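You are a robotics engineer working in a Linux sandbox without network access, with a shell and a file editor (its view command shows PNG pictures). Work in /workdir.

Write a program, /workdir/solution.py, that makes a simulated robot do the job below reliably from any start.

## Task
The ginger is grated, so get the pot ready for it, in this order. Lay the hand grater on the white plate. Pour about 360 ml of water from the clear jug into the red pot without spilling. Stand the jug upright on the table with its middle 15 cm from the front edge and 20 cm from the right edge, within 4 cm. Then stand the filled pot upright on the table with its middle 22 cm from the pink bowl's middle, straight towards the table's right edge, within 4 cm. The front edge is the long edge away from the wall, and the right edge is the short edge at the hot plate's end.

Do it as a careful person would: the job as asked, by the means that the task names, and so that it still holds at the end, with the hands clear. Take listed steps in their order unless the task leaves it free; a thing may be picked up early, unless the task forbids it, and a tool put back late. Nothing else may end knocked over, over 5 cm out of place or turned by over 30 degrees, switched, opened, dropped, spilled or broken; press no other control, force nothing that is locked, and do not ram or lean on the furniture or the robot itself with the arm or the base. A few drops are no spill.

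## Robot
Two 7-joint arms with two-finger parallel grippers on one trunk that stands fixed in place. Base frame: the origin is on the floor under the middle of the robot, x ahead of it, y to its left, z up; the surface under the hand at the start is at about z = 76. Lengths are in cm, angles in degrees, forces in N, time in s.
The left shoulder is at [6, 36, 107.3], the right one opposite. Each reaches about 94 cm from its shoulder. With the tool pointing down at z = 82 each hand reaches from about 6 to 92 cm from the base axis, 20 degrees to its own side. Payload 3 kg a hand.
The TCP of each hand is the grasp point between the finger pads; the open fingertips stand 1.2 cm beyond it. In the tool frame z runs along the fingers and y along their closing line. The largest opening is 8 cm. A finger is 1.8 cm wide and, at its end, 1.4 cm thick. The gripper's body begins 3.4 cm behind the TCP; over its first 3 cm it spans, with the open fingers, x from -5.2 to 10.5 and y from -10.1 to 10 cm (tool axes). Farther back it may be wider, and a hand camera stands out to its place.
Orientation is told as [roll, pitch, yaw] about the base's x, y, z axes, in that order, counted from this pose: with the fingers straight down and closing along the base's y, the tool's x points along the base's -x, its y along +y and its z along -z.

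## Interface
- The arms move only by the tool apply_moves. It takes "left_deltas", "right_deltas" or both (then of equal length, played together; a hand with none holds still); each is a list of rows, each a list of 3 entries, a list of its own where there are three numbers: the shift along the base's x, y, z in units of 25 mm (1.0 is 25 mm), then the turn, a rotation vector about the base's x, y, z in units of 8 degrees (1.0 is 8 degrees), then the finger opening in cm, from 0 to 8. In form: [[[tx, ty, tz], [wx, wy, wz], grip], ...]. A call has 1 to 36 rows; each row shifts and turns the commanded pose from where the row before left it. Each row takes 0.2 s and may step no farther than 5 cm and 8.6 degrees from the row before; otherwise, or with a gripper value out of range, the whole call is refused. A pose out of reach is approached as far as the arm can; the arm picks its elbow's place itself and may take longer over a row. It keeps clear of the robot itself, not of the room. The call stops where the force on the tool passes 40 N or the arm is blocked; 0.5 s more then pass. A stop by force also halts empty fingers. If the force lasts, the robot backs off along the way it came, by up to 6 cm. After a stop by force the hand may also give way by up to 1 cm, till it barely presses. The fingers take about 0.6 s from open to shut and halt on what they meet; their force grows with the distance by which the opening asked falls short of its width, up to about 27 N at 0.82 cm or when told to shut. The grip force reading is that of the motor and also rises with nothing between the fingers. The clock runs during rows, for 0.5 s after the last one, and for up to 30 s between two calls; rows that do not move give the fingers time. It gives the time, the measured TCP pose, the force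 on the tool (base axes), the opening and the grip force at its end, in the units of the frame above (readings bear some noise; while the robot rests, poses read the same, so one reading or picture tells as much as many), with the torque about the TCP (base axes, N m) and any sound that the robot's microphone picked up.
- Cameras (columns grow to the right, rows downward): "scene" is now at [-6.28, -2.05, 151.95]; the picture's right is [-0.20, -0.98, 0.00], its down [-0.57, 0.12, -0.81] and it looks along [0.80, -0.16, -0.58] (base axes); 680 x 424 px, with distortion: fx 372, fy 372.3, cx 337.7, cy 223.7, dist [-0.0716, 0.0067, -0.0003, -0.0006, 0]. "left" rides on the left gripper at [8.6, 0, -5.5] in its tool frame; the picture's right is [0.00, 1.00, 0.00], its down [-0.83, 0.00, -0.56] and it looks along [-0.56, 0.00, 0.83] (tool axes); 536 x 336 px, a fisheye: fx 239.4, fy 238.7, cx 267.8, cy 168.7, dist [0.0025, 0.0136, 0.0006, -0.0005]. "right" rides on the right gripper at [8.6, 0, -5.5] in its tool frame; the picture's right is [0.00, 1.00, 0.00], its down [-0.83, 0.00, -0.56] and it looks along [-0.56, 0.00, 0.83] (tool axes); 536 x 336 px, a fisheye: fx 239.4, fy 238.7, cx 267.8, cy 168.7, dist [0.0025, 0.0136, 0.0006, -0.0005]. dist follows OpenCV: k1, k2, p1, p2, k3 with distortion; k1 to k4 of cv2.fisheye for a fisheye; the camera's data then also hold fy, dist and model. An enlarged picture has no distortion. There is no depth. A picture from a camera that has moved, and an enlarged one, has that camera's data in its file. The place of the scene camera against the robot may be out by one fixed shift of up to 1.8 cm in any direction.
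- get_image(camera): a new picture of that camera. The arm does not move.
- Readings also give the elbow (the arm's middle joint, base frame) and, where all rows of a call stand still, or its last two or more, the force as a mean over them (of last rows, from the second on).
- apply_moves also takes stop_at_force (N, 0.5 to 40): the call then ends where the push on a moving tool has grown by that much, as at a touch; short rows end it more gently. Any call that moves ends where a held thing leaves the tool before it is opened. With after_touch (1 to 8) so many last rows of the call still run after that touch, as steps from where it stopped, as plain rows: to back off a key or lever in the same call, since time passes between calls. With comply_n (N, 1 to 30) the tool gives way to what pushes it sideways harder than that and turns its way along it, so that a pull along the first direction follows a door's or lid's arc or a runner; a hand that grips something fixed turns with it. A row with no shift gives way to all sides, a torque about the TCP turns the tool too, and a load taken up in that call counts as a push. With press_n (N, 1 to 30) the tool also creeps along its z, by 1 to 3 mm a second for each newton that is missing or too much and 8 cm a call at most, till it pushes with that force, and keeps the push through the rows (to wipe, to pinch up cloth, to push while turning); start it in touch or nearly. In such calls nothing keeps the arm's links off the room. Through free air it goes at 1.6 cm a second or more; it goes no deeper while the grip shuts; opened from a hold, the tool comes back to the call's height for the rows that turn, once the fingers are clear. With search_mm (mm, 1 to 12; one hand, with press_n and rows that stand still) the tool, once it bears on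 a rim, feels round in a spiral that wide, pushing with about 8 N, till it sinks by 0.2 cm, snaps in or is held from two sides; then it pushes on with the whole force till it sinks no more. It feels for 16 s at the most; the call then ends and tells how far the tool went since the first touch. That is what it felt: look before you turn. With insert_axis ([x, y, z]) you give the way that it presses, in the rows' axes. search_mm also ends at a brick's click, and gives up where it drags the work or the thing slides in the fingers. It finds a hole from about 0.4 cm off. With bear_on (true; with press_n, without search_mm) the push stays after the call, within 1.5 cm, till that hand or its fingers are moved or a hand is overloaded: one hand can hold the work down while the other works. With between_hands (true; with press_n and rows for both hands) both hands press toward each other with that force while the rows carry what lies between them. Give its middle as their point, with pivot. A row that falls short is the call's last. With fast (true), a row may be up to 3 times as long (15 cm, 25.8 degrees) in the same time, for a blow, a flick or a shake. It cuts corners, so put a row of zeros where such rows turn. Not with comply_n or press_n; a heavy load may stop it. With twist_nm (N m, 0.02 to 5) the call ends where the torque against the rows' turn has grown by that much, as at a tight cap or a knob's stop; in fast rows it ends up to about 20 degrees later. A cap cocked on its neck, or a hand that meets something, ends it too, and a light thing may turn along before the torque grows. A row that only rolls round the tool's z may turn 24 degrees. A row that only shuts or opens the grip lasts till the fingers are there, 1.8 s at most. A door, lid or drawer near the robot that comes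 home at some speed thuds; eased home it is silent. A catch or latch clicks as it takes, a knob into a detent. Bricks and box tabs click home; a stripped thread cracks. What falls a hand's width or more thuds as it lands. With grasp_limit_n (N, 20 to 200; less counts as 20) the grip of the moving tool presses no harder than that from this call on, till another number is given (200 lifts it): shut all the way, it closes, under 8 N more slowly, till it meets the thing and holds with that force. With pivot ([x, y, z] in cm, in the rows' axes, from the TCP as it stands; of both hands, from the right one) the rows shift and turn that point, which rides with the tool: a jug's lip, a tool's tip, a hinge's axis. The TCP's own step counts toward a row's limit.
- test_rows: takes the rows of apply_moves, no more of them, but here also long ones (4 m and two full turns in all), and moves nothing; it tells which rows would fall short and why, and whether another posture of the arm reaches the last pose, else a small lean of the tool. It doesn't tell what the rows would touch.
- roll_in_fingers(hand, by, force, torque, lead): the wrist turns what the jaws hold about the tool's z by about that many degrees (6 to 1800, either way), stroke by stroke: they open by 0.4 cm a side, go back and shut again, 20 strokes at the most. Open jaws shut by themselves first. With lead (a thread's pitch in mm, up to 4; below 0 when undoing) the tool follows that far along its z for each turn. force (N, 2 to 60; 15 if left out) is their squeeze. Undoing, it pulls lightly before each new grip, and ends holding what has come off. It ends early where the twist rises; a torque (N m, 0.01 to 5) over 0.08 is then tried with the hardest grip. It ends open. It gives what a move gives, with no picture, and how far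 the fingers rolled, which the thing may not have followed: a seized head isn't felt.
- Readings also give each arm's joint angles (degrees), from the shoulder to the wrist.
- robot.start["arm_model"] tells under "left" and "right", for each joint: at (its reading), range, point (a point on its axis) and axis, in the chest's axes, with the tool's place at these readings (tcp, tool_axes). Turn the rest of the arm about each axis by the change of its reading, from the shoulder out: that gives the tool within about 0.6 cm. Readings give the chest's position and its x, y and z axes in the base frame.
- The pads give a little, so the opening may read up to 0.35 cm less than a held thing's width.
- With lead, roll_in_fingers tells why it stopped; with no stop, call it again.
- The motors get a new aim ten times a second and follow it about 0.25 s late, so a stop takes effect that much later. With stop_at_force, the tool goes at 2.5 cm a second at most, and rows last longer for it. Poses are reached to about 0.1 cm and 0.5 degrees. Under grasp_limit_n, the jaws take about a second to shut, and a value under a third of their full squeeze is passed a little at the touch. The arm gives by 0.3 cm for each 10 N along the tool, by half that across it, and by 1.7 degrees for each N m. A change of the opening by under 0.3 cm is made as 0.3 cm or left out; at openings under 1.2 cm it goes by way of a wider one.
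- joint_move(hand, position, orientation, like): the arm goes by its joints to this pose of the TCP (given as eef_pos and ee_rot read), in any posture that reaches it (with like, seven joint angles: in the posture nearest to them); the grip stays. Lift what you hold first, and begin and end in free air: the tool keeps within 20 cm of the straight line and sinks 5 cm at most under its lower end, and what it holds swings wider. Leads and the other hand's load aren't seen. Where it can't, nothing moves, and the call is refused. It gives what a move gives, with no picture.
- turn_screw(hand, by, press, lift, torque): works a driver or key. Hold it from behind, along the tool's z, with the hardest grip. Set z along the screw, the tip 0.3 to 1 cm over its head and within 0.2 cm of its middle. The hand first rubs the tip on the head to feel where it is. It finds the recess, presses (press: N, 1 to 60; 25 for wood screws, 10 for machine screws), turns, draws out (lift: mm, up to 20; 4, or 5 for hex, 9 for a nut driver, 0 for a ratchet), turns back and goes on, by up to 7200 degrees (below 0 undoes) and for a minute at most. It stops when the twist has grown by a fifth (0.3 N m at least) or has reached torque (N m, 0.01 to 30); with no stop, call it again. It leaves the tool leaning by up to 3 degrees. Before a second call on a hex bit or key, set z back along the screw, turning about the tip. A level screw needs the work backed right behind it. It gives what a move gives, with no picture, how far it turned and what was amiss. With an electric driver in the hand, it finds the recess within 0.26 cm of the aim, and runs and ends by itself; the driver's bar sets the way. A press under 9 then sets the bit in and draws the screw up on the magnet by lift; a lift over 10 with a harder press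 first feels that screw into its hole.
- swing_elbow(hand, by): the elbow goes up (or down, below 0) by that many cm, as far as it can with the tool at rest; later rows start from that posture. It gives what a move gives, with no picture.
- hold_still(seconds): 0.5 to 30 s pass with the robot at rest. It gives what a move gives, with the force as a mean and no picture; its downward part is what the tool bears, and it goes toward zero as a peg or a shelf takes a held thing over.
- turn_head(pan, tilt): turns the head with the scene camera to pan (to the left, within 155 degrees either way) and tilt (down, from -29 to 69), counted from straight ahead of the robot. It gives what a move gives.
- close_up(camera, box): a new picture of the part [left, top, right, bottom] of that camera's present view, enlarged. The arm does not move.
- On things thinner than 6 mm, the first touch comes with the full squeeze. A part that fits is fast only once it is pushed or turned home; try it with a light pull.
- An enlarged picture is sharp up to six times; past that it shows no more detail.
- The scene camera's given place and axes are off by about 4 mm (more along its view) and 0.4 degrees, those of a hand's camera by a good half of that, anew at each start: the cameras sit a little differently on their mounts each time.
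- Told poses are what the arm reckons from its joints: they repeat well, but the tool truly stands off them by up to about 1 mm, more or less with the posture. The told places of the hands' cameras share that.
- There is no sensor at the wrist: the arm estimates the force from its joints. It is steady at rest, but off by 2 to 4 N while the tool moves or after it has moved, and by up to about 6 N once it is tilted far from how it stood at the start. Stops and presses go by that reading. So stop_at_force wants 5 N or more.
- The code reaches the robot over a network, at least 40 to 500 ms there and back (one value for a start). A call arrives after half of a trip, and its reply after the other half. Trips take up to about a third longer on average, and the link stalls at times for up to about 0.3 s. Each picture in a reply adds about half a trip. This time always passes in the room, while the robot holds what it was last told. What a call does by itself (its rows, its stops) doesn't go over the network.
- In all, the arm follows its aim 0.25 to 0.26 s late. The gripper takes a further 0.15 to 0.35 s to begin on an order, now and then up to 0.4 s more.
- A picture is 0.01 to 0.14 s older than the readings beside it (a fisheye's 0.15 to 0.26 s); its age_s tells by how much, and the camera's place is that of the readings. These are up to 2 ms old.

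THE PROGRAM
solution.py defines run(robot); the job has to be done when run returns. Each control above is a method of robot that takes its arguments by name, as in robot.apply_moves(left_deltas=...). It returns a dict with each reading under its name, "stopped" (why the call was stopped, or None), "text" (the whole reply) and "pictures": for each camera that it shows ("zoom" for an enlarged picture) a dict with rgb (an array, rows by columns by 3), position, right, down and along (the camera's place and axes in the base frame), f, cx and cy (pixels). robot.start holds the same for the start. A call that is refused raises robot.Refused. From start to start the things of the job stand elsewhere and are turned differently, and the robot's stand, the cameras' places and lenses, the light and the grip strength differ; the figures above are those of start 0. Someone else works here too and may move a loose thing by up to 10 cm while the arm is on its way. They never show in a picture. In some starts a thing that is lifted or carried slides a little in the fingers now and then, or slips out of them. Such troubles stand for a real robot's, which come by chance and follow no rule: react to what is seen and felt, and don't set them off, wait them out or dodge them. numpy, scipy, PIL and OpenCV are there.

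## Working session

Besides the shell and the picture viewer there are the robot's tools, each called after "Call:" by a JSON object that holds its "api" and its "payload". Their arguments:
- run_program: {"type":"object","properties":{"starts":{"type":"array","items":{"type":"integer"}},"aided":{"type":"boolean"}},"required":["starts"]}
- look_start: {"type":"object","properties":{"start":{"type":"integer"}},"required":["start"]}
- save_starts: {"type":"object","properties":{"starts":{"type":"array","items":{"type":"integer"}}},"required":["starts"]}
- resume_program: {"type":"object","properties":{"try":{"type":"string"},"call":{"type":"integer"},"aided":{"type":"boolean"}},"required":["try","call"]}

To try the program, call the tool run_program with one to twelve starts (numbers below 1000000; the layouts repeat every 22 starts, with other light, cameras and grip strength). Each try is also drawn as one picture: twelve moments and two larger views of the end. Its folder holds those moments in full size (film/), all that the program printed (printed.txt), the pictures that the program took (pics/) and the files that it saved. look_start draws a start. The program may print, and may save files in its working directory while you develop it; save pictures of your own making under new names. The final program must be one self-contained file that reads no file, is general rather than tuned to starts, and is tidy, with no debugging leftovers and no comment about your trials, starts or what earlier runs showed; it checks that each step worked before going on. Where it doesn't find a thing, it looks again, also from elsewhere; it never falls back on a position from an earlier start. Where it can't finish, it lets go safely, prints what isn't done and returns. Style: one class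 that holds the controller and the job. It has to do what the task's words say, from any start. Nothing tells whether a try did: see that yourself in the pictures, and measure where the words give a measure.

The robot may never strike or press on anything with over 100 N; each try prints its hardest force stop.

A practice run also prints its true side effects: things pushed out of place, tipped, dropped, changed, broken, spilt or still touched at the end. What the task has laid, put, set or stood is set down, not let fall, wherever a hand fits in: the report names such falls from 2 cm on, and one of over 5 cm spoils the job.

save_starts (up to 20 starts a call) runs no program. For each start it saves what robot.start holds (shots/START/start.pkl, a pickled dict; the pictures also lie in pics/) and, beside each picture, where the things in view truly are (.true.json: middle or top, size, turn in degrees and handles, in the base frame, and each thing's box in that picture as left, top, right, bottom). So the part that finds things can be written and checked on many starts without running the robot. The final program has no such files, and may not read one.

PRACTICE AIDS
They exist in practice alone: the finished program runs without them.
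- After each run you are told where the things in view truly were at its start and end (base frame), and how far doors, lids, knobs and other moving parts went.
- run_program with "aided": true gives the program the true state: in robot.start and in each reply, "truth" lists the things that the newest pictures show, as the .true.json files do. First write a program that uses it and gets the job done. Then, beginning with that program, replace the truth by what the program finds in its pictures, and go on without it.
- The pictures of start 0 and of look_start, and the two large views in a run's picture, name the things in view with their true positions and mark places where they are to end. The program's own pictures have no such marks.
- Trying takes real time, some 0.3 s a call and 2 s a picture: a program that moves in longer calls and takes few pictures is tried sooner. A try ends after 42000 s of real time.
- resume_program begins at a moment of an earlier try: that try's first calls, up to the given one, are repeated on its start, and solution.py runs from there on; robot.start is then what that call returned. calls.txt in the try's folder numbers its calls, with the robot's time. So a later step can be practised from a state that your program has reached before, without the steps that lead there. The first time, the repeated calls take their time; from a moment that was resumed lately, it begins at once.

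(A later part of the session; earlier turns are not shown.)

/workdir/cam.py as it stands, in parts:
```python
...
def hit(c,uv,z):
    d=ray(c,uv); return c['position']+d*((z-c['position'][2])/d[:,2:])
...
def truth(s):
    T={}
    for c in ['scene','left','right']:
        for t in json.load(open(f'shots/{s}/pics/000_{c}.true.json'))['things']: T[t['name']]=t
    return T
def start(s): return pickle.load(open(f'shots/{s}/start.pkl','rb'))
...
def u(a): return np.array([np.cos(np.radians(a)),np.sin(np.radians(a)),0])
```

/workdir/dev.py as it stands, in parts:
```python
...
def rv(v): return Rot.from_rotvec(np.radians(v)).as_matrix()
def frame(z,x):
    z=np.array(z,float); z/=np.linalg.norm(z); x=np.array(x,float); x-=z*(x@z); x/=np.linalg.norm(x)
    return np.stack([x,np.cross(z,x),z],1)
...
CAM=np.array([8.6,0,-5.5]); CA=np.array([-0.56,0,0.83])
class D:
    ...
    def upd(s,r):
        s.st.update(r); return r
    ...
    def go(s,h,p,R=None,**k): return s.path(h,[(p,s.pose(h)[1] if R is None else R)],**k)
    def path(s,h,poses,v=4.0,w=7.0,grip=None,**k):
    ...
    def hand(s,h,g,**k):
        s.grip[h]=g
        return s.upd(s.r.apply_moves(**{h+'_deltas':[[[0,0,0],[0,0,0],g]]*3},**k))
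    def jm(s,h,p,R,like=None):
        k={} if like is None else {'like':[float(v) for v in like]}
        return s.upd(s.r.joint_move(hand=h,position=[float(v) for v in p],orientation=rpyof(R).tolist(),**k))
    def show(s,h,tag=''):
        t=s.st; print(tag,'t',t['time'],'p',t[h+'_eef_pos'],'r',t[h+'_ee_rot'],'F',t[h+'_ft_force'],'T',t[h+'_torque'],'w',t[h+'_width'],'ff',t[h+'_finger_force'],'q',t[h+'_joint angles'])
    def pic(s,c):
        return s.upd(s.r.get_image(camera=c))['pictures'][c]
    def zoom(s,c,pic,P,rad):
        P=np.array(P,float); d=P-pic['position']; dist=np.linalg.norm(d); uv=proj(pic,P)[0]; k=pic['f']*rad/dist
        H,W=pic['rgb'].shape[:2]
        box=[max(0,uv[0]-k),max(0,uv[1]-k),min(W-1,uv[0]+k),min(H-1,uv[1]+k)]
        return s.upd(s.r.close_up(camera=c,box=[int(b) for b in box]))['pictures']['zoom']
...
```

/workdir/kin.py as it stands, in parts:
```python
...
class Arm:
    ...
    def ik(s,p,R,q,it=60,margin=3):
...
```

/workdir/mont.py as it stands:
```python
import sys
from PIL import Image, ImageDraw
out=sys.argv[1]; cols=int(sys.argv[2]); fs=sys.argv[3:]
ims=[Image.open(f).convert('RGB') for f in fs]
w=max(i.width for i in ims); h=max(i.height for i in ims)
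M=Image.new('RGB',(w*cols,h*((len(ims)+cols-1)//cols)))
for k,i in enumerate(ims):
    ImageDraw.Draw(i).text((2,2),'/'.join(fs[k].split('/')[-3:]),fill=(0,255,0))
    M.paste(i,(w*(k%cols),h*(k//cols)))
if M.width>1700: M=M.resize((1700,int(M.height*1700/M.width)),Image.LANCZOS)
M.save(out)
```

Call:
{"api": "run_program", "payload": {"starts": [0,22,44,66], "aided": true}}

```text
start 0: the program ran to its end; ended at 23 s after 16 calls; force stops 0; side effects: jug is still touched; picture: runs/008_start0/film.png
truly, at the start (base frame, cm): hand grater middle [67.7, 1.7, 76.9], turned 5.0 degrees; side plate middle [66.0, 22.9, 76.9], turned -16.0 degrees; water jug middle [56.8, -12.9, 86.5], turned -83.0 degrees; red milk pot middle [85.0, -17.5, 81.3], turned -92.0 degrees; dark wooden table top [90.5, 25.0, 76.0], turned -90.0 degrees
truly, at the end (base frame, cm): hand grater middle [67.7, 1.7, 76.9], turned 5.0 degrees; side plate middle [66.0, 22.9, 76.9], turned -16.0 degrees; water jug middle [57.0, -15.4, 89.2], turned -79.0 degrees; red milk pot middle [85.0, -17.5, 81.3], turned -92.0 degrees; dark wooden table top [90.5, 25.0, 76.0], turned -90.0 degrees; sponge middle [82.5, -41.0, 77.6]; left hot plate heat dial middle [97.8, -14.0, 80.3], turned to 210.0 degrees (shut 210.0, open 0.0)
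truly, parts that move: left hot plate heat dial turns from 210 (shut) to 0 (open) degrees: 210 at the start, 210 to 210 on the way, 210 at the end
variant 2
   jug [56.8, -12.9, 86.5] -83.0 0 [76.0, 97.0] [[57.8, -20.9, 89.4]]
[  74.   29.   -7.   91.  -89.   85. -150.] 0.002547224593622513
jm t 7.0 p [50.6, -20.09, 114.25] r [-90.1, 0.0, 109.2] F [-0.3, -1.8, 3.0] T [0.08, 0.32, 0.18] w 8.01 ff 0.0 q [73.1, 29.6, -6.7, 90.6, -88.9, 85.4, -149.8]
pre t 8.8 p [50.57, -20.04, 94.22] r [-89.8, 0.0, 108.8] F [-1.9, 0.0, 0.7] T [-0.02, -0.01, -0.05] w 4.0 ff 0.1 q [72.3, 47.6, -5.7, 88.6, -88.9, 84.9, -133.8]
at t 11.9 p [57.23, -17.74, 94.16] r [-89.9, 0.0, 108.9] F [-0.3, -2.5, -0.2] T [-0.03, -0.06, 0.41] w 4.0 ff 0.1 q [67.6, 49.1, -8.2, 86.3, -91.9, 79.2, -134.2]
   jug [56.8, -12.9, 86.5] -83.0 0 [76.0, 97.0] [[57.8, -20.9, 89.4]]
shut t 13.9 p [57.22, -17.72, 94.18] r [-90.3, -0.6, 108.8] F [-0.7, -1.5, 0.2] T [0.45, 0.05, 0.33] w 1.9 ff 27.2 q [67.8, 49.3, -8.4, 86.3, -92.2, 79.5, -134.6]
   jug [56.8, -12.9, 86.5] -83.0 0 [76.0, 97.0] [[57.8, -20.9, 89.4]]
up4 t 16.9 p [57.24, -17.89, 98.13] r [-89.7, 1.1, 109.2] F [-1.5, -1.4, -13.9] T [-0.42, -0.11, -0.01] w 1.62 ff 27.2 q [67.8, 45.1, -8.4, 87.4, -91.5, 79.2, -136.1]
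   jug [57.0, -15.4, 89.2] -79.0 18 [76.5, 102.0] [[58.2, -22.0, 94.5]]
hold t 22.6 p [57.24, -17.9, 98.14] r [-89.7, 1.1, 109.2] F [-1.5, -1.4, -13.9] T [-0.42, -0.09, -0.02] w 1.62 ff 26.7 q [67.8, 45.1, -8.4, 87.4, -91.5, 79.3, -136.1]
[-1.51, -1.39, -13.94]
   jug [57.0, -15.4, 89.2] -79.0 18 [76.5, 102.0] [[58.2, -22.0, 94.5]]

start 22: the program ran to its end; ended at 23 s after 16 calls; force stops 0; side effects: jug is still touched; picture: runs/008_start22/film.png
truly, at the start (base frame, cm): hand grater middle [67.7, 1.7, 76.9], turned 5.0 degrees; side plate middle [66.0, 22.9, 76.9], turned -16.0 degrees; water jug middle [56.8, -12.9, 86.5], turned -83.0 degrees; red milk pot middle [85.0, -17.5, 81.3], turned -92.0 degrees; dark wooden table top [90.5, 25.0, 76.0], turned -90.0 degrees; pink plastic bowl middle [91.7, 28.9, 79.0], turned -90.0 degrees
truly, at the end (base frame, cm): hand grater middle [67.7, 1.7, 76.9], turned 5.0 degrees; side plate middle [66.0, 22.9, 76.9], turned -16.0 degrees; water jug middle [56.3, -14.4, 88.2], turned -77.0 degrees; red milk pot middle [85.0, -17.5, 81.3], turned -92.0 degrees; dark wooden table top [90.5, 25.0, 76.0], turned -90.0 degrees; sponge middle [82.5, -41.0, 77.6]; left hot plate heat dial middle [97.8, -14.0, 80.3], turned to 210.0 degrees (shut 210.0, open 0.0)
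truly, parts that move: left hot plate heat dial turns from 210 (shut) to 0 (open) degrees: 210 at the start, 210 to 210 on the way, 210 at the end; right hot plate heat dial turns from 210 (shut) to 0 (open) degrees: 210 at the start, 210 to 210 on the way, 210 at the end
variant 0
   jug [56.8, -12.9, 86.5] -83.0 0 [76.0, 97.0] [[57.8, -20.9, 89.4]]
[ 75.  42.  -9.  78. -85.  88. -60.] 0.0007310786666238364
solution.py:23: UserWarning: Gimbal lock detected. Setting third angle to zero since it is not possible to uniquely determine all angles.
  d.jm(h,pre+Z*20,R,like=q); d.show(h,'jm')
jm t 5.8 p [51.08, -23.6, 109.33] r [-18.2, 90.0, -176.5] F [1.1, 2.2, -2.0] T [0.05, 0.11, -0.48] w 8.0 ff 0.0 q [74.4, 41.5, -7.8, 78.6, -85.3, 87.8, -60.3]
pre t 7.7 p [51.1, -23.59, 89.22] r [132.4, 89.7, -25.1] F [0.9, 1.7, -1.6] T [0.05, 0.32, -0.35] w 4.0 ff 0.0 q [73.6, 62.5, -7.1, 70.0, -83.7, 88.0, -47.7]
at t 10.8 p [57.54, -21.0, 89.24] r [-23.8, 89.8, 178.2] F [0.0, 1.0, -0.8] T [-0.03, 0.24, -0.39] w 4.0 ff 0.0 q [68.8, 62.5, -9.3, 69.9, -86.1, 81.6, -48.1]
   jug [56.8, -12.9, 86.5] -83.0 0 [76.0, 97.0] [[57.8, -20.9, 89.4]]
shut t 12.8 p [57.63, -20.91, 89.31] r [-65.8, 89.4, 135.9] F [0.5, 4.3, 0.2] T [0.14, 0.27, -0.51] w 1.6 ff 20.0 q [68.8, 62.3, -9.4, 70.3, -86.2, 81.4, -48.3]
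   jug [56.8, -13.0, 86.5] -82.0 0 [76.0, 97.0] [[57.9, -21.0, 89.4]]
up4 t 15.7 p [57.58, -21.06, 93.23] r [88.9, 88.9, -69.0] F [-0.2, 1.9, -13.9] T [-0.4, -0.06, -0.53] w 1.76 ff 19.6 q [69.3, 58.0, -9.8, 72.6, -86.1, 81.8, -48.8]
   jug [56.4, -14.4, 88.2] -77.0 16 [75.7, 100.7] [[57.9, -21.2, 93.1]]
hold t 21.6 p [57.59, -21.11, 93.27] r [122.2, 89.6, -35.6] F [0.2, 1.8, -12.7] T [-0.36, -0.22, -0.54] w 1.8 ff 20.3 q [69.4, 58.2, -9.8, 72.3, -86.1, 82.0, -49.5]
[0.18, 1.9, -12.85]
   jug [56.3, -14.4, 88.2] -77.0 16 [75.7, 100.7] [[57.9, -21.2, 93.1]]

start 44: the program ran to its end; ended at 30 s after 16 calls; force stops 0; side effects: jug is still touched; picture: runs/008_start44/film.png
truly, at the start (base frame, cm): hand grater middle [67.7, 1.7, 76.9], turned 5.0 degrees; side plate middle [66.0, 22.9, 76.9], turned -16.0 degrees; water jug middle [56.8, -12.9, 86.5], turned -83.0 degrees; red milk pot middle [85.0, -17.5, 81.3], turned -92.0 degrees; dark wooden table top [90.5, 25.0, 76.0], turned -90.0 degrees
truly, at the end (base frame, cm): hand grater middle [67.7, 1.7, 76.9], turned 5.0 degrees; side plate middle [66.0, 22.9, 76.9], turned -16.0 degrees; water jug middle [57.5, -13.2, 89.1], turned -75.0 degrees; red milk pot middle [85.0, -17.5, 81.3], turned -92.0 degrees; dark wooden table top [90.5, 25.0, 76.0], turned -90.0 degrees; sponge middle [82.5, -41.0, 77.6]; left hot plate heat dial middle [97.8, -14.0, 80.3], turned to 210.0 degrees (shut 210.0, open 0.0)
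truly, parts that move: left hot plate heat dial turns from 210 (shut) to 0 (open) degrees: 210 at the start, 210 to 210 on the way, 210 at the end
variant 3
   jug [56.8, -12.9, 86.5] -83.0 0 [76.0, 97.0] [[57.8, -20.9, 89.4]]
[  74.   40.   -8.   83.  -84.   90. -148.] 0.0025059851757462696
jm t 8.0 p [50.88, -20.97, 108.29] r [-90.0, -0.3, 115.0] F [1.6, 1.0, 4.6] T [0.1, 0.27, 0.03] w 8.01 ff 0.1 q [73.4, 39.5, -6.6, 82.9, -84.7, 90.6, -148.1]
pre t 10.1 p [50.91, -20.96, 88.26] r [-90.1, 0.2, 115.1] F [2.0, 1.0, 1.3] T [0.06, -0.03, 0.06] w 5.0 ff 0.1 q [72.5, 60.5, -5.7, 74.6, -83.1, 89.9, -135.0]
at t 13.1 p [57.2, -17.98, 88.31] r [-89.8, -0.1, 114.8] F [3.0, 2.8, 4.5] T [0.02, 0.19, -0.05] w 5.0 ff 0.1 q [67.9, 60.1, -8.2, 75.5, -85.9, 83.8, -134.9]
   jug [57.3, -12.9, 86.5] -76.0 0 [76.0, 97.0] [[59.3, -20.7, 89.4]]
shut t 19.6 p [57.21, -18.1, 88.77] r [-90.4, 0.4, 114.9] F [-1.5, 1.8, 12.0] T [0.0, -0.43, -0.1] w 6.43 ff 0.0 q [68.1, 60.0, -8.3, 75.2, -86.0, 84.3, -134.7]
   jug [57.3, -13.1, 86.5] -75.0 0 [76.0, 97.0] [[59.4, -20.9, 89.4]]
  off by 0.78 cm 1.5 deg
up4 t 22.4 p [57.26, -17.9, 91.53] r [-88.9, 1.0, 114.8] F [0.7, 2.2, -12.0] T [-0.81, -0.06, -0.23] w 6.9 ff 0.1 q [67.9, 55.5, -8.2, 78.5, -85.7, 83.1, -135.4]
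   jug [57.5, -13.2, 89.1] -75.0 4 [77.9, 100.3] [[59.7, -20.8, 92.5]]
hold t 28.4 p [57.26, -17.91, 91.53] r [-88.9, 1.0, 114.8] F [0.8, 2.1, -11.7] T [-0.82, -0.04, -0.22] w 6.9 ff 0.0 q [67.9, 55.5, -8.2, 78.5, -85.7, 83.1, -135.4]
[0.84, 2.22, -11.79]
   jug [57.5, -13.2, 89.1] -75.0 4 [77.9, 100.3] [[59.7, -20.8, 92.5]]

start 66: the program ran to its end; ended at 21 s after 16 calls; force stops 0; side effects: jug is still touched; picture: runs/008_start66/film.png
truly, at the start (base frame, cm): hand grater middle [67.7, 1.7, 76.9], turned 5.0 degrees; side plate middle [66.0, 22.9, 76.9], turned -16.0 degrees; water jug middle [56.8, -12.9, 86.5], turned -83.0 degrees; red milk pot middle [85.0, -17.5, 81.3], turned -92.0 degrees; dark wooden table top [90.5, 25.0, 76.0], turned -90.0 degrees
truly, at the end (base frame, cm): hand grater middle [67.7, 1.7, 76.9], turned 5.0 degrees; side plate middle [66.0, 22.9, 76.9], turned -16.0 degrees; water jug middle [56.4, -14.1, 88.1], turned -78.0 degrees; red milk pot middle [85.0, -17.5, 81.3], turned -92.0 degrees; dark wooden table top [90.5, 25.0, 76.0], turned -90.0 degrees; sponge middle [82.5, -41.0, 77.6]; left hot plate heat dial middle [97.8, -14.0, 80.3], turned to 210.0 degrees (shut 210.0, open 0.0)
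truly, parts that move: left hot plate heat dial turns from 210 (shut) to 0 (open) degrees: 210 at the start, 210 to 210 on the way, 210 at the end; right hot plate heat dial turns from 210 (shut) to 0 (open) degrees: 210 at the start, 210 to 210 on the way, 210 at the end
variant 1
   jug [56.8, -12.9, 86.5] -83.0 0 [76.0, 97.0] [[57.8, -20.9, 89.4]]
[ 60.  34.   5.  71. -60.  79. -79.] 0.0002467435114344803
jm t 5.3 p [52.29, -23.1, 113.43] r [0.1, 54.9, -157.8] F [-1.2, 0.1, 0.6] T [0.3, 0.04, 0.04] w 8.0 ff 0.1 q [59.5, 34.1, 6.3, 71.3, -59.9, 79.5, -78.6]
pre t 7.0 p [52.31, -23.11, 93.45] r [0.2, 55.1, -158.0] F [-1.8, -1.9, 0.2] T [0.28, 0.03, 0.07] w 4.0 ff 0.1 q [59.6, 45.5, 4.2, 79.1, -65.3, 68.5, -62.0]
at t 10.0 p [57.6, -20.94, 89.38] r [0.0, 55.1, -157.7] F [-1.5, -0.4, 0.9] T [0.16, 0.02, 0.18] w 4.0 ff 0.0 q [56.0, 50.9, 2.3, 75.7, -66.8, 63.7, -62.3]
   jug [56.8, -12.9, 86.5] -83.0 0 [76.0, 97.0] [[57.8, -20.9, 89.4]]
shut t 11.9 p [57.64, -20.9, 89.41] r [-1.5, 55.2, -159.1] F [-0.2, 2.0, 1.9] T [0.56, 0.02, 0.06] w 1.73 ff 21.9 q [56.1, 51.1, 2.3, 75.3, -66.7, 64.2, -63.3]
   jug [56.8, -12.9, 86.5] -83.0 0 [76.0, 97.0] [[57.8, -20.9, 89.4]]
  off by 0.29 cm 1.8 deg
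up4 t 14.8 p [57.75, -20.92, 93.15] r [2.9, 54.4, -155.7] F [0.0, -0.2, -10.5] T [-0.36, -0.32, -0.09] w 1.75 ff 22.3 q [55.4, 46.6, 2.8, 77.8, -66.1, 63.2, -63.3]
   jug [56.4, -14.1, 88.1] -78.0 15 [75.5, 100.7] [[57.9, -21.0, 93.0]]
hold t 20.6 p [57.73, -20.92, 93.15] r [2.8, 54.5, -155.8] F [0.1, -1.2, -8.8] T [-0.35, -0.33, -0.09] w 1.75 ff 21.9 q [55.4, 46.6, 2.8, 77.8, -66.2, 63.3, -63.3]
[0.09, -1.15, -9.01]
   jug [56.4, -14.1, 88.1] -78.0 15 [75.5, 100.7] [[57.9, -21.0, 92.9]]
```

```bash
cd /workdir; cat > layouts.py <<'E'
from cam import *
L={}
for s in range(22):
    T=truth(s)
    if s+22<40:
        for k,v in truth(s+22).items(): T.setdefault(k,v)
    c=start(s)['pictures']['scene']
    hsv=cv2.cvtColor(c['rgb'],cv2.COLOR_RGB2HSV)
    m=(hsv[...,0]>145)&(hsv[...,0]<174)&(hsv[...,1]>150)&(hsv[...,2]>40)
    n,l,st,ce=cv2.connectedComponentsWithStats(m.astype(np.uint8)); k=1+np.argmax(st[1:,4]); b=hit(c,ce[k],80.3)[0]
    if 'pink plastic bowl' in T: b=np.array(T['pink plastic bowl']['centre'])
    t=np.array(T['dark wooden table']['top'])
    j=T['water jug']; p=T['red milk pot']; g=T['hand grater']
    L[s]=dict(front=t[0]-42.5,right=t[1]-75,bowl=b[:2],plate=np.array(T['side plate']['centre'][:2]),
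      jug=(np.array(j['centre'])-2.45*u(j['yaw']))[:2],jyaw=j['yaw'],pot=(np.array(p['centre'])-6.25*u(p['yaw']))[:2],pyaw=p['yaw'],gr=np.array(g['centre'][:2]),gyaw=g['yaw'])
pickle.dump(L,open('L.pkl','wb'))
im=np.full((4*330,6*280,3),255,np.uint8); k=2.6
for s,l in L.items():
    o=np.array([280*(s%6),330*(s//6)])
    f=lambda p:tuple((o+[(58-p[1])*k*0.88,(125-p[0])*k*0.88+20]).astype(int).tolist())
    K=k*0.88
    F,Rr=l['front'],l['right']
    cv2.rectangle(im,f((F,57)),f((min(F+85,125),Rr)),(150,100,50),1)
    cv2.rectangle(im,f((F+50.5,Rr+47.5)),f((F+77.5,Rr+1.5)),(0,0,0),2)
    cv2.circle(im,f((F+34.5,Rr+9)),int(4.5*K),(0,160,0),2)
    cv2.circle(im,f(l['bowl']),int(6.4*K),(255,0,255),2); cv2.circle(im,f(l['plate']),int(9*K),(130,130,130),2)
    cv2.circle(im,f(l['jug']),int(6*K),(0,0,255),2); cv2.line(im,f(l['jug']),f(l['jug']+11.2*u(l['jyaw'])[:2]),(0,0,255),3)
    cv2.circle(im,f(l['pot']),int(6.2*K),(255,0,0),2); cv2.line(im,f(l['pot']),f(l['pot']+18.7*u(l['pyaw'])[:2]),(255,0,0),3)
    cv2.line(im,f(l['gr']),f(l['gr']+9*u(l['gyaw'])[:2]),(180,180,0),11);cv2.line(im,f(l['gr']),f(l['gr']-11*u(l['gyaw'])[:2]),(0,0,0),4)
    cv2.circle(im,f((F+15,Rr+20)),int(6*K),(150,150,255),1); cv2.circle(im,f(l['bowl']-[0,22]),int(6*K),(255,150,150),1)
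    for y in (36,-36): cv2.circle(im,f((6,y)),8,(0,0,0),1)
    cv2.putText(im,str(s),f((15,5)),0,.7,(0,0,0),2)
    print(s,F,Rr,l['bowl'].round(1),'goal-pot dist',np.linalg.norm(l['bowl']-[0,22]-l['pot']).round(1),'jug-goal',np.linalg.norm(l['jug']-[F+15,Rr+20]).round(1), 'jug-pot',np.linalg.norm(l['jug']-l['pot']).round(1))
Image.fromarray(im).save('o.png')
E
python3 layouts.py; python3 mont.py o2.png 2 runs/008_start44/pics/*zoom.png $(ls runs/008_start44/pics/*left.png | tail -1)
```

```text
0 48.0 -50.0 [91.7 28.9] goal-pot dist 19.3 jug-goal 20.6 jug-pot 28.7
1 38.0 -55.0 [87.4 24.2] goal-pot dist 15.9 jug-goal 48.3 jug-pot 24.4
2 23.0 -50.0 [67.3 43.9] goal-pot dist 28.6 jug-goal 21.2 jug-pot 18.2
3 38.0 -55.0 [92.4 27.7] goal-pot dist 21.0 jug-goal 33.8 jug-pot 22.9
4 48.0 -50.0 [86.4 45.1] goal-pot dist 25.8 jug-goal 8.4 jug-pot 27.8
5 33.0 -50.0 [86.7 29.6] goal-pot dist 19.4 jug-goal 26.5 jug-pot 27.0
6 38.0 -50.0 [74.8 41.5] goal-pot dist 16.8 jug-goal 20.8 jug-pot 25.8
7 43.0 -45.0 [97.4 34. ] goal-pot dist 29.9 jug-goal 12.9 jug-pot 22.8
8 38.0 -50.0 [82.8 27. ] goal-pot dist 21.8 jug-goal 15.6 jug-pot 20.3
9 43.0 -50.0 [87.6 29.7] goal-pot dist 25.0 jug-goal 16.9 jug-pot 23.7
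10 38.0 -55.0 [74.8 45.2] goal-pot dist 22.7 jug-goal 23.1 jug-pot 22.3
11 33.0 -60.0 [84.8 16.7] goal-pot dist 17.9 jug-goal 26.6 jug-pot 28.9
12 48.0 -55.0 [89.9 40.5] goal-pot dist 31.1 jug-goal 16.0 jug-pot 18.5
13 38.0 -50.0 [92.6 27.9] goal-pot dist 20.7 jug-goal 27.9 jug-pot 17.8
14 33.0 -60.0 [86.5 21.7] goal-pot dist 23.0 jug-goal 41.6 jug-pot 20.4
15 43.0 -55.0 [82.  34.8] goal-pot dist 27.3 jug-goal 14.6 jug-pot 23.0
16 43.0 -50.0 [93.2 38.1] goal-pot dist 20.4 jug-goal 15.3 jug-pot 35.8
17 18.0 -55.0 [61.4 29.4] goal-pot dist 22.1 jug-goal 9.3 jug-pot 31.2
18 38.0 -45.0 [82.2 33.7] goal-pot dist 24.2 jug-goal 8.0 jug-pot 27.8
19 43.0 -50.0 [92.6 33.9] goal-pot dist 29.3 jug-goal 19.4 jug-pot 20.6
20 43.0 -45.0 [89.1 64.1] goal-pot dist 29.6 jug-goal 25.6 jug-pot 28.9
21 38.0 -55.0 [86.7 32. ] goal-pot dist 29.3 jug-goal 26.7 jug-pot 30.9
```

View /workdir/o.png

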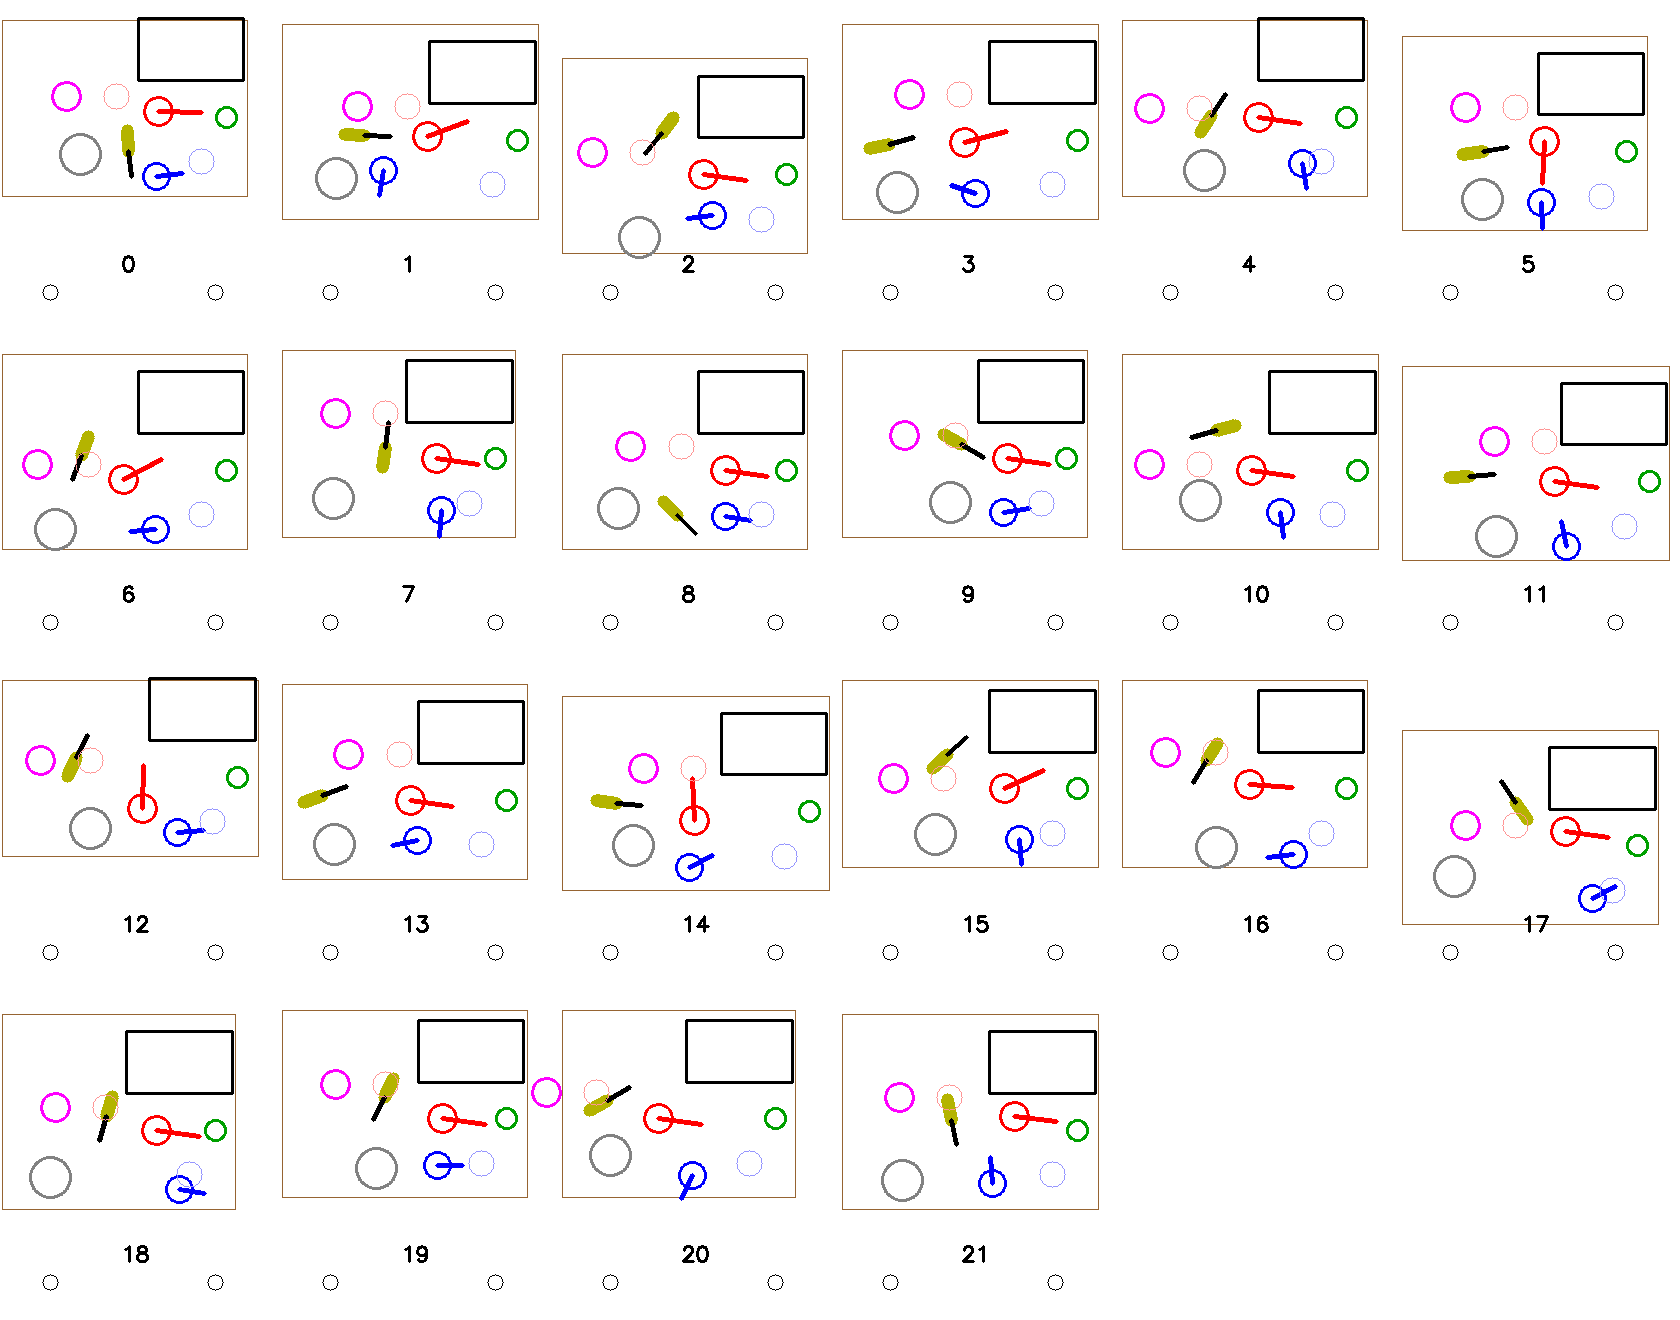

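View /workdir/o2.png

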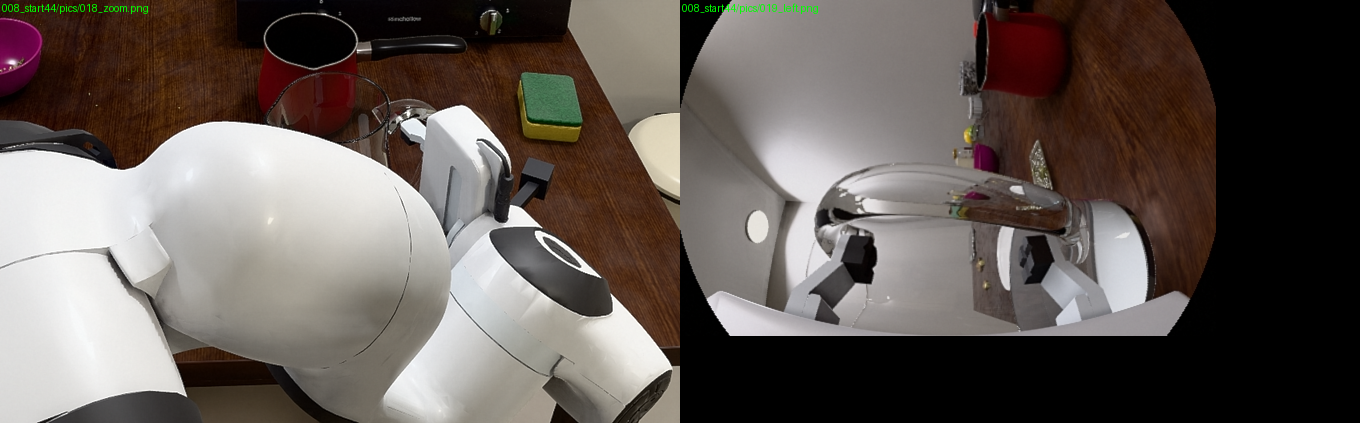

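```bash
cd /workdir; cat > solution.py <<'E'
import sys; sys.path.insert(0,'/workdir')
from dev import *
from kin import *
def look(C,T,side):
    a=np.array(T,float)-C; a/=np.linalg.norm(a)
    dn=np.array(side,float); dn-=a*(a@dn); dn/=np.linalg.norm(dn)
    Rc=np.stack([np.cross(dn,a),dn,a],1)
    Tc=np.array([[0,1,0],[-0.8286,0,-0.5599],[-0.5599,0,0.8286]]).T
    R=Rc@Tc.T
    return np.array(C)-R@CAM,R
def run(robot):
    d=D(robot); h='right'
    arm=Arm(robot.start['arm_model'][h]); larm=Arm(robot.start['arm_model']['left'])
    def jug():
        d.pic('scene'); t=d.T('water jug'); print('   jug',t['centre'],t['yaw'],t['tilt'],t['foot_top_z'],t['handles']); return t
    t=jug(); e=u(t['yaw']); A=np.array(t['centre'])-2.45*e; A[2]=76
    p=d.T('red milk pot'); POT=np.array(p['centre'])-6.25*u(p['yaw']); POT[2]=76
    lp,lR=look(POT+[-14,20,34],POT+[-5,0,10],Z)
    d.go('left',lp,lR); d.show('left')
    psi=9
    z=u(t['yaw']-90-psi); R=frame(z,e); P=A+7.4*e+12.7*Z-0.3*z
    pre=P-z*7
    q,err=arm.ik(pre+Z*20,R,[-14.5,34,-8.4,115,67,97,-63]); print(q.round(),err)
    d.jm(h,pre+Z*20,R,like=q); d.show(h,'jm')
    d.go(h,pre,R,grip=4); d.show(h,'pre'); d.pic(h)
    d.go(h,P,R,v=1); d.show(h,'at'); jug(); d.pic(h)
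    P=P-0.3*e
    d.go(h,P,R,v=.1,grip=8); d.show(h,'spread'); jug(); d.pic(h)
    d.go(h,P+Z*4,R,v=0.4); d.show(h,'up4'); jug(); d.pic(h)
    d.go(h,P+Z*16,R,v=1); d.show(h,'up16'); jug()
    lip=R.T@(A-6.3*e+21*Z-P)
    def pose(th,L): 
        Q=rv(z*th)@R; return L-Q@lip,Q
    f=np.cross(z,Z)
    L=POT-2.0*f
    d.path(h,[pose(0,L-8*f+Z*36),pose(30,L-4*f+Z*29),pose(50,L+Z*21),pose(62,L+Z*16)],v=1,w=2.5); d.show(h,'62'); jug()
    for th in [66,69,72,74,76,78,80,82]:
        d.path(h,[pose(th,L+Z*max(13,16-(th-62)*0.3))],v=.3,w=.4); d.upd(robot.hold_still(seconds=2)); d.show(h,th); print(d.st['right_mean force']); jug()
        pc=d.pic('left'); d.zoom('left',pc,POT+[-7,0,10],16)
    d.path(h,[pose(62,L+Z*16),pose(50,L+Z*21),pose(30,L-4*f+Z*29),pose(0,L-8*f+Z*36),(P+Z*4,R)],v=1,w=2.5); d.show(h,'back'); jug()
    pc=d.pic('left'); d.zoom('left',pc,POT+[0,0,10],8)
    d.go(h,P,R,v=.3); d.show(h,'down'); jug()
    d.hand(h,4); d.show(h,'rel'); jug()
    d.go(h,pre,R,v=1); jug()
E
```

```text
(no output)
```

Call:
{"api": "run_program", "payload": {"starts": [4], "aided": true}}

```text
start 4: the program ran to its end; ended at 92 s after 70 calls; force stops 0; side effects: none; picture: runs/009_start4/film.png
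truly, at the start (base frame, cm): hand grater middle [83.4, 17.8, 76.9], turned 147.0 degrees; side plate middle [59.3, 21.1, 76.9], turned 91.0 degrees; water jug middle [59.9, -22.0, 86.5], turned -171.0 degrees; red milk pot middle [81.6, -8.6, 81.3], turned -98.0 degrees; dark wooden table top [90.5, 25.0, 76.0], turned -90.0 degrees
truly, at the end (base frame, cm): hand grater middle [83.4, 17.8, 76.9], turned 147.0 degrees; side plate middle [59.3, 21.1, 76.9], turned 91.0 degrees; water jug middle [59.5, -22.1, 86.5], turned -173.0 degrees; red milk pot middle [81.6, -8.6, 81.3], turned -98.0 degrees; dark wooden table top [90.5, 25.0, 76.0], turned -90.0 degrees; sponge middle [82.5, -41.0, 77.6]; left hot plate heat dial middle [97.8, -14.0, 80.3], turned to 210.0 degrees (shut 210.0, open 0.0); right hot plate heat dial middle [97.8, -37.0, 80.3], turned to 210.0 degrees (shut 210.0, open 0.0)
truly, parts that move: left hot plate heat dial turns from 210 (shut) to 0 (open) degrees: 210 at the start, 210 to 210 on the way, 210 at the end; right hot plate heat dial turns from 210 (shut) to 0 (open) degrees: 210 at the start, 210 to 210 on the way, 210 at the end
.8, -0.3] F [-0.8, -3.1, -12.2] T [-0.44, -0.36, -0.12] w 6.64 ff 0.0 q [2.8, 35.5, 9.4, 101.9, 93.7, 78.9, 20.9]
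[-0.94, -3.12, -12.13]
   jug [67.4, -3.8, 94.4] -163.0 71 [82.2, 106.6] [[67.5, -4.6, 102.9]]
72 t 48.6 p [68.43, -4.89, 98.93] r [90.5, 72.2, 0.4] F [0.5, -3.2, -12.5] T [-0.2, -0.57, -0.09] w 6.64 ff 0.0 q [2.6, 36.5, 9.5, 101.1, 94.0, 79.0, 24.1]
[0.47, -3.2, -12.52]
   jug [67.5, -3.9, 94.0] -159.0 74 [82.2, 105.8] [[68.1, -4.8, 102.5]]
74 t 53.1 p [68.83, -4.76, 99.46] r [89.6, 73.8, -0.5] F [-0.4, -2.3, -13.6] T [0.03, -0.5, -0.15] w 6.64 ff 0.1 q [2.7, 36.4, 9.5, 100.2, 93.7, 78.6, 26.6]
[-0.2, -2.28, -13.72]
   jug [67.8, -3.8, 94.6] -158.0 76 [83.0, 106.2] [[68.6, -4.7, 103.1]]
76 t 57.7 p [69.23, -4.85, 99.82] r [90.8, 75.9, 0.7] F [-0.7, -2.3, -13.1] T [0.06, -0.41, -0.27] w 6.64 ff 0.1 q [2.5, 36.7, 9.6, 99.4, 93.6, 78.9, 29.4]
[-0.63, -2.31, -13.09]
   jug [68.0, -3.9, 95.0] -153.0 78 [83.7, 106.3] [[69.1, -4.8, 103.4]]
78 t 62.4 p [69.53, -4.74, 100.23] r [89.3, 78.1, -0.7] F [0.2, -3.4, -12.5] T [0.05, -0.62, -0.1] w 6.64 ff 0.1 q [2.7, 36.7, 9.6, 98.7, 93.3, 78.5, 32.3]
[0.13, -3.41, -12.65]
   jug [68.1, -3.8, 95.5] -149.0 80 [84.5, 106.4] [[69.6, -4.6, 103.8]]
80 t 66.8 p [70.0, -4.78, 100.6] r [89.1, 80.0, -0.9] F [0.4, -4.1, -12.4] T [-0.06, -0.62, 0.01] w 6.64 ff 0.0 q [2.6, 36.9, 9.6, 97.7, 93.1, 78.5, 35.0]
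[0.36, -4.12, -12.4]
   jug [68.4, -3.9, 95.9] -144.0 82 [85.2, 106.5] [[70.2, -4.7, 104.2]]
82 t 71.5 p [70.4, -4.79, 100.97] r [92.0, 81.8, 2.0] F [0.5, -3.7, -10.2] T [-0.12, -0.63, -0.07] w 6.64 ff 0.3 q [2.5, 37.3, 9.7, 96.7, 93.1, 78.8, 37.3]
[0.53, -3.77, -10.29]
   jug [68.7, -3.9, 96.3] -134.0 84 [85.9, 106.7] [[70.7, -4.7, 104.5]]
  off by 0.12 cm 1.7 deg
back t 84.2 p [55.2, -23.06, 92.65] r [89.9, 1.7, 0.0] F [-1.1, -2.1, -11.6] T [0.05, 0.49, -0.13] w 6.64 ff 0.0 q [-9.0, 27.3, -0.7, 126.8, 81.4, 94.3, -62.7]
   jug [59.4, -22.2, 90.2] -174.0 4 [79.0, 101.4] [[51.7, -23.0, 93.6]]
down t 87.9 p [55.4, -23.09, 88.97] r [89.7, -0.9, -0.1] F [-1.1, -3.1, -1.6] T [-0.17, -0.4, 0.01] w 6.64 ff 0.0 q [-9.2, 32.9, -0.4, 124.2, 81.3, 93.6, -68.3]
   jug [59.7, -22.2, 86.7] -174.0 1 [75.9, 97.4] [[51.8, -23.0, 89.7]]
rel t 90.0 p [55.41, -23.04, 88.88] r [89.9, -0.8, 0.0] F [-0.5, -4.1, -0.3] T [0.07, -0.08, -0.17] w 3.98 ff 0.1 q [-9.2, 33.1, -0.3, 124.1, 81.3, 93.7, -68.3]
   jug [59.5, -22.1, 86.5] -173.0 0 [76.0, 97.0] [[51.5, -23.0, 89.4]]
   jug [59.5, -22.1, 86.5] -173.0 0 [76.0, 97.0] [[51.5, -23.0, 89.4]]
```

```bash
cd /workdir; head -20 runs/009_start4/printed.txt; python3 mont.py o.png 3 runs/009_start4/pics/*zoom.png; ls runs/009_start4/pics/*right.png;  python3 mont.py o2.png 2 $(ls runs/009_start4/pics/*right.png | tail -4)
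```

```text
   jug [59.9, -22.0, 86.5] -171.0 0 [76.0, 97.0] [[52.0, -23.3, 89.4]]
 t 2.8 p [72.24, 9.01, 105.8] r [0.1, -8.2, -66.0] F [-0.2, -0.2, 0.9] T [0.02, 0.01, 0.11] w 7.99 ff 0.0 q [9.9, 27.9, 13.8, 83.9, -0.9, 62.9, -43.7]
[-13.   9.  -6. 127.  77. 104. -48.] 0.0006938884140547528
jm t 5.4 p [55.03, -30.09, 108.68] r [90.0, 0.1, 0.0] F [0.1, -3.7, -0.7] T [0.08, -0.16, 0.01] w 7.99 ff 0.0 q [-10.1, 9.1, -9.2, 127.2, 76.8, 104.2, -47.9]
pre t 7.0 p [55.04, -30.07, 88.77] r [90.1, -0.1, 0.1] F [-0.6, -3.8, 0.3] T [0.07, -0.05, -0.18] w 4.0 ff 0.1 q [-14.2, 34.9, -3.9, 121.0, 74.8, 99.1, -67.5]
at t 9.0 p [55.01, -23.1, 88.68] r [90.0, 0.1, 0.0] F [0.4, -3.3, 0.3] T [0.09, -0.14, 0.15] w 4.0 ff 0.1 q [-10.0, 33.1, 0.3, 124.6, 80.9, 93.5, -67.9]
   jug [59.9, -22.0, 86.5] -171.0 0 [76.0, 97.0] [[51.9, -23.2, 89.4]]
  off by 0.12 cm 2.0 deg
spread t 15.4 p [55.19, -23.02, 88.73] r [89.5, -1.9, 0.0] F [-3.2, -3.7, 7.3] T [-0.43, -1.26, -0.11] w 6.64 ff 0.0 q [-9.8, 33.0, 0.4, 124.4, 81.0, 93.0, -69.5]
   jug [59.5, -22.0, 86.5] -173.0 0 [76.0, 97.1] [[51.6, -23.0, 89.4]]
  off by 0.27 cm 3.1 deg
up4 t 18.2 p [55.37, -23.02, 92.44] r [89.9, 3.1, 0.0] F [-0.1, -2.4, -13.7] T [-0.03, 0.49, -0.03] w 6.64 ff 0.0 q [-10.1, 27.8, 0.5, 126.4, 81.2, 93.9, -61.4]
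   jug [59.5, -22.0, 89.9] -173.0 5 [78.5, 101.2] [[51.8, -23.0, 93.4]]
up16 t 21.6 p [55.36, -23.03, 104.65] r [90.4, 0.2, -0.2] F [0.8, -3.7, -14.0] T [-0.03, 0.59, -0.08] w 6.64 ff 0.0 q [-11.0, 11.5, 1.0, 130.5, 82.4, 96.2, -52.1]
   jug [59.6, -22.0, 102.3] -173.0 3 [91.3, 113.2] [[51.8, -23.0, 105.4]]
  off by 0.04 cm 2.0 deg
62 t 31.9 p [66.94, -4.79, 99.76] r [89.9, 60.0, 0.0] F [-0.9, -2.4, -13.9] T [0.0, -0.43, -0.12] w 6.64 ff 0.1 q [2.9, 33.5, 9.4, 104.6, 94.5, 79.0, 11.4]
   jug [67.1, -3.9, 94.8] -168.0 62 [81.6, 107.9] [[65.9, -4.7, 103.2]]
66 t 38.3 p [67.59, -4.79, 99.44] r [90.2, 65.9, -0.2] F [-1.3, -2.7, -13.1] T [-0.17, -0.47, -0.22] w 6.64 ff 0.0 q [2.7, 34.6, 9.5, 103.3, 94.6, 78.7, 17.3]
[-1.27, -2.53, -13.08]
runs/009_start4/pics/000_right.png
runs/009_start4/pics/006_right.png
runs/009_start4/pics/009_right.png
runs/009_start4/pics/013_right.png
runs/009_start4/pics/016_right.png
```

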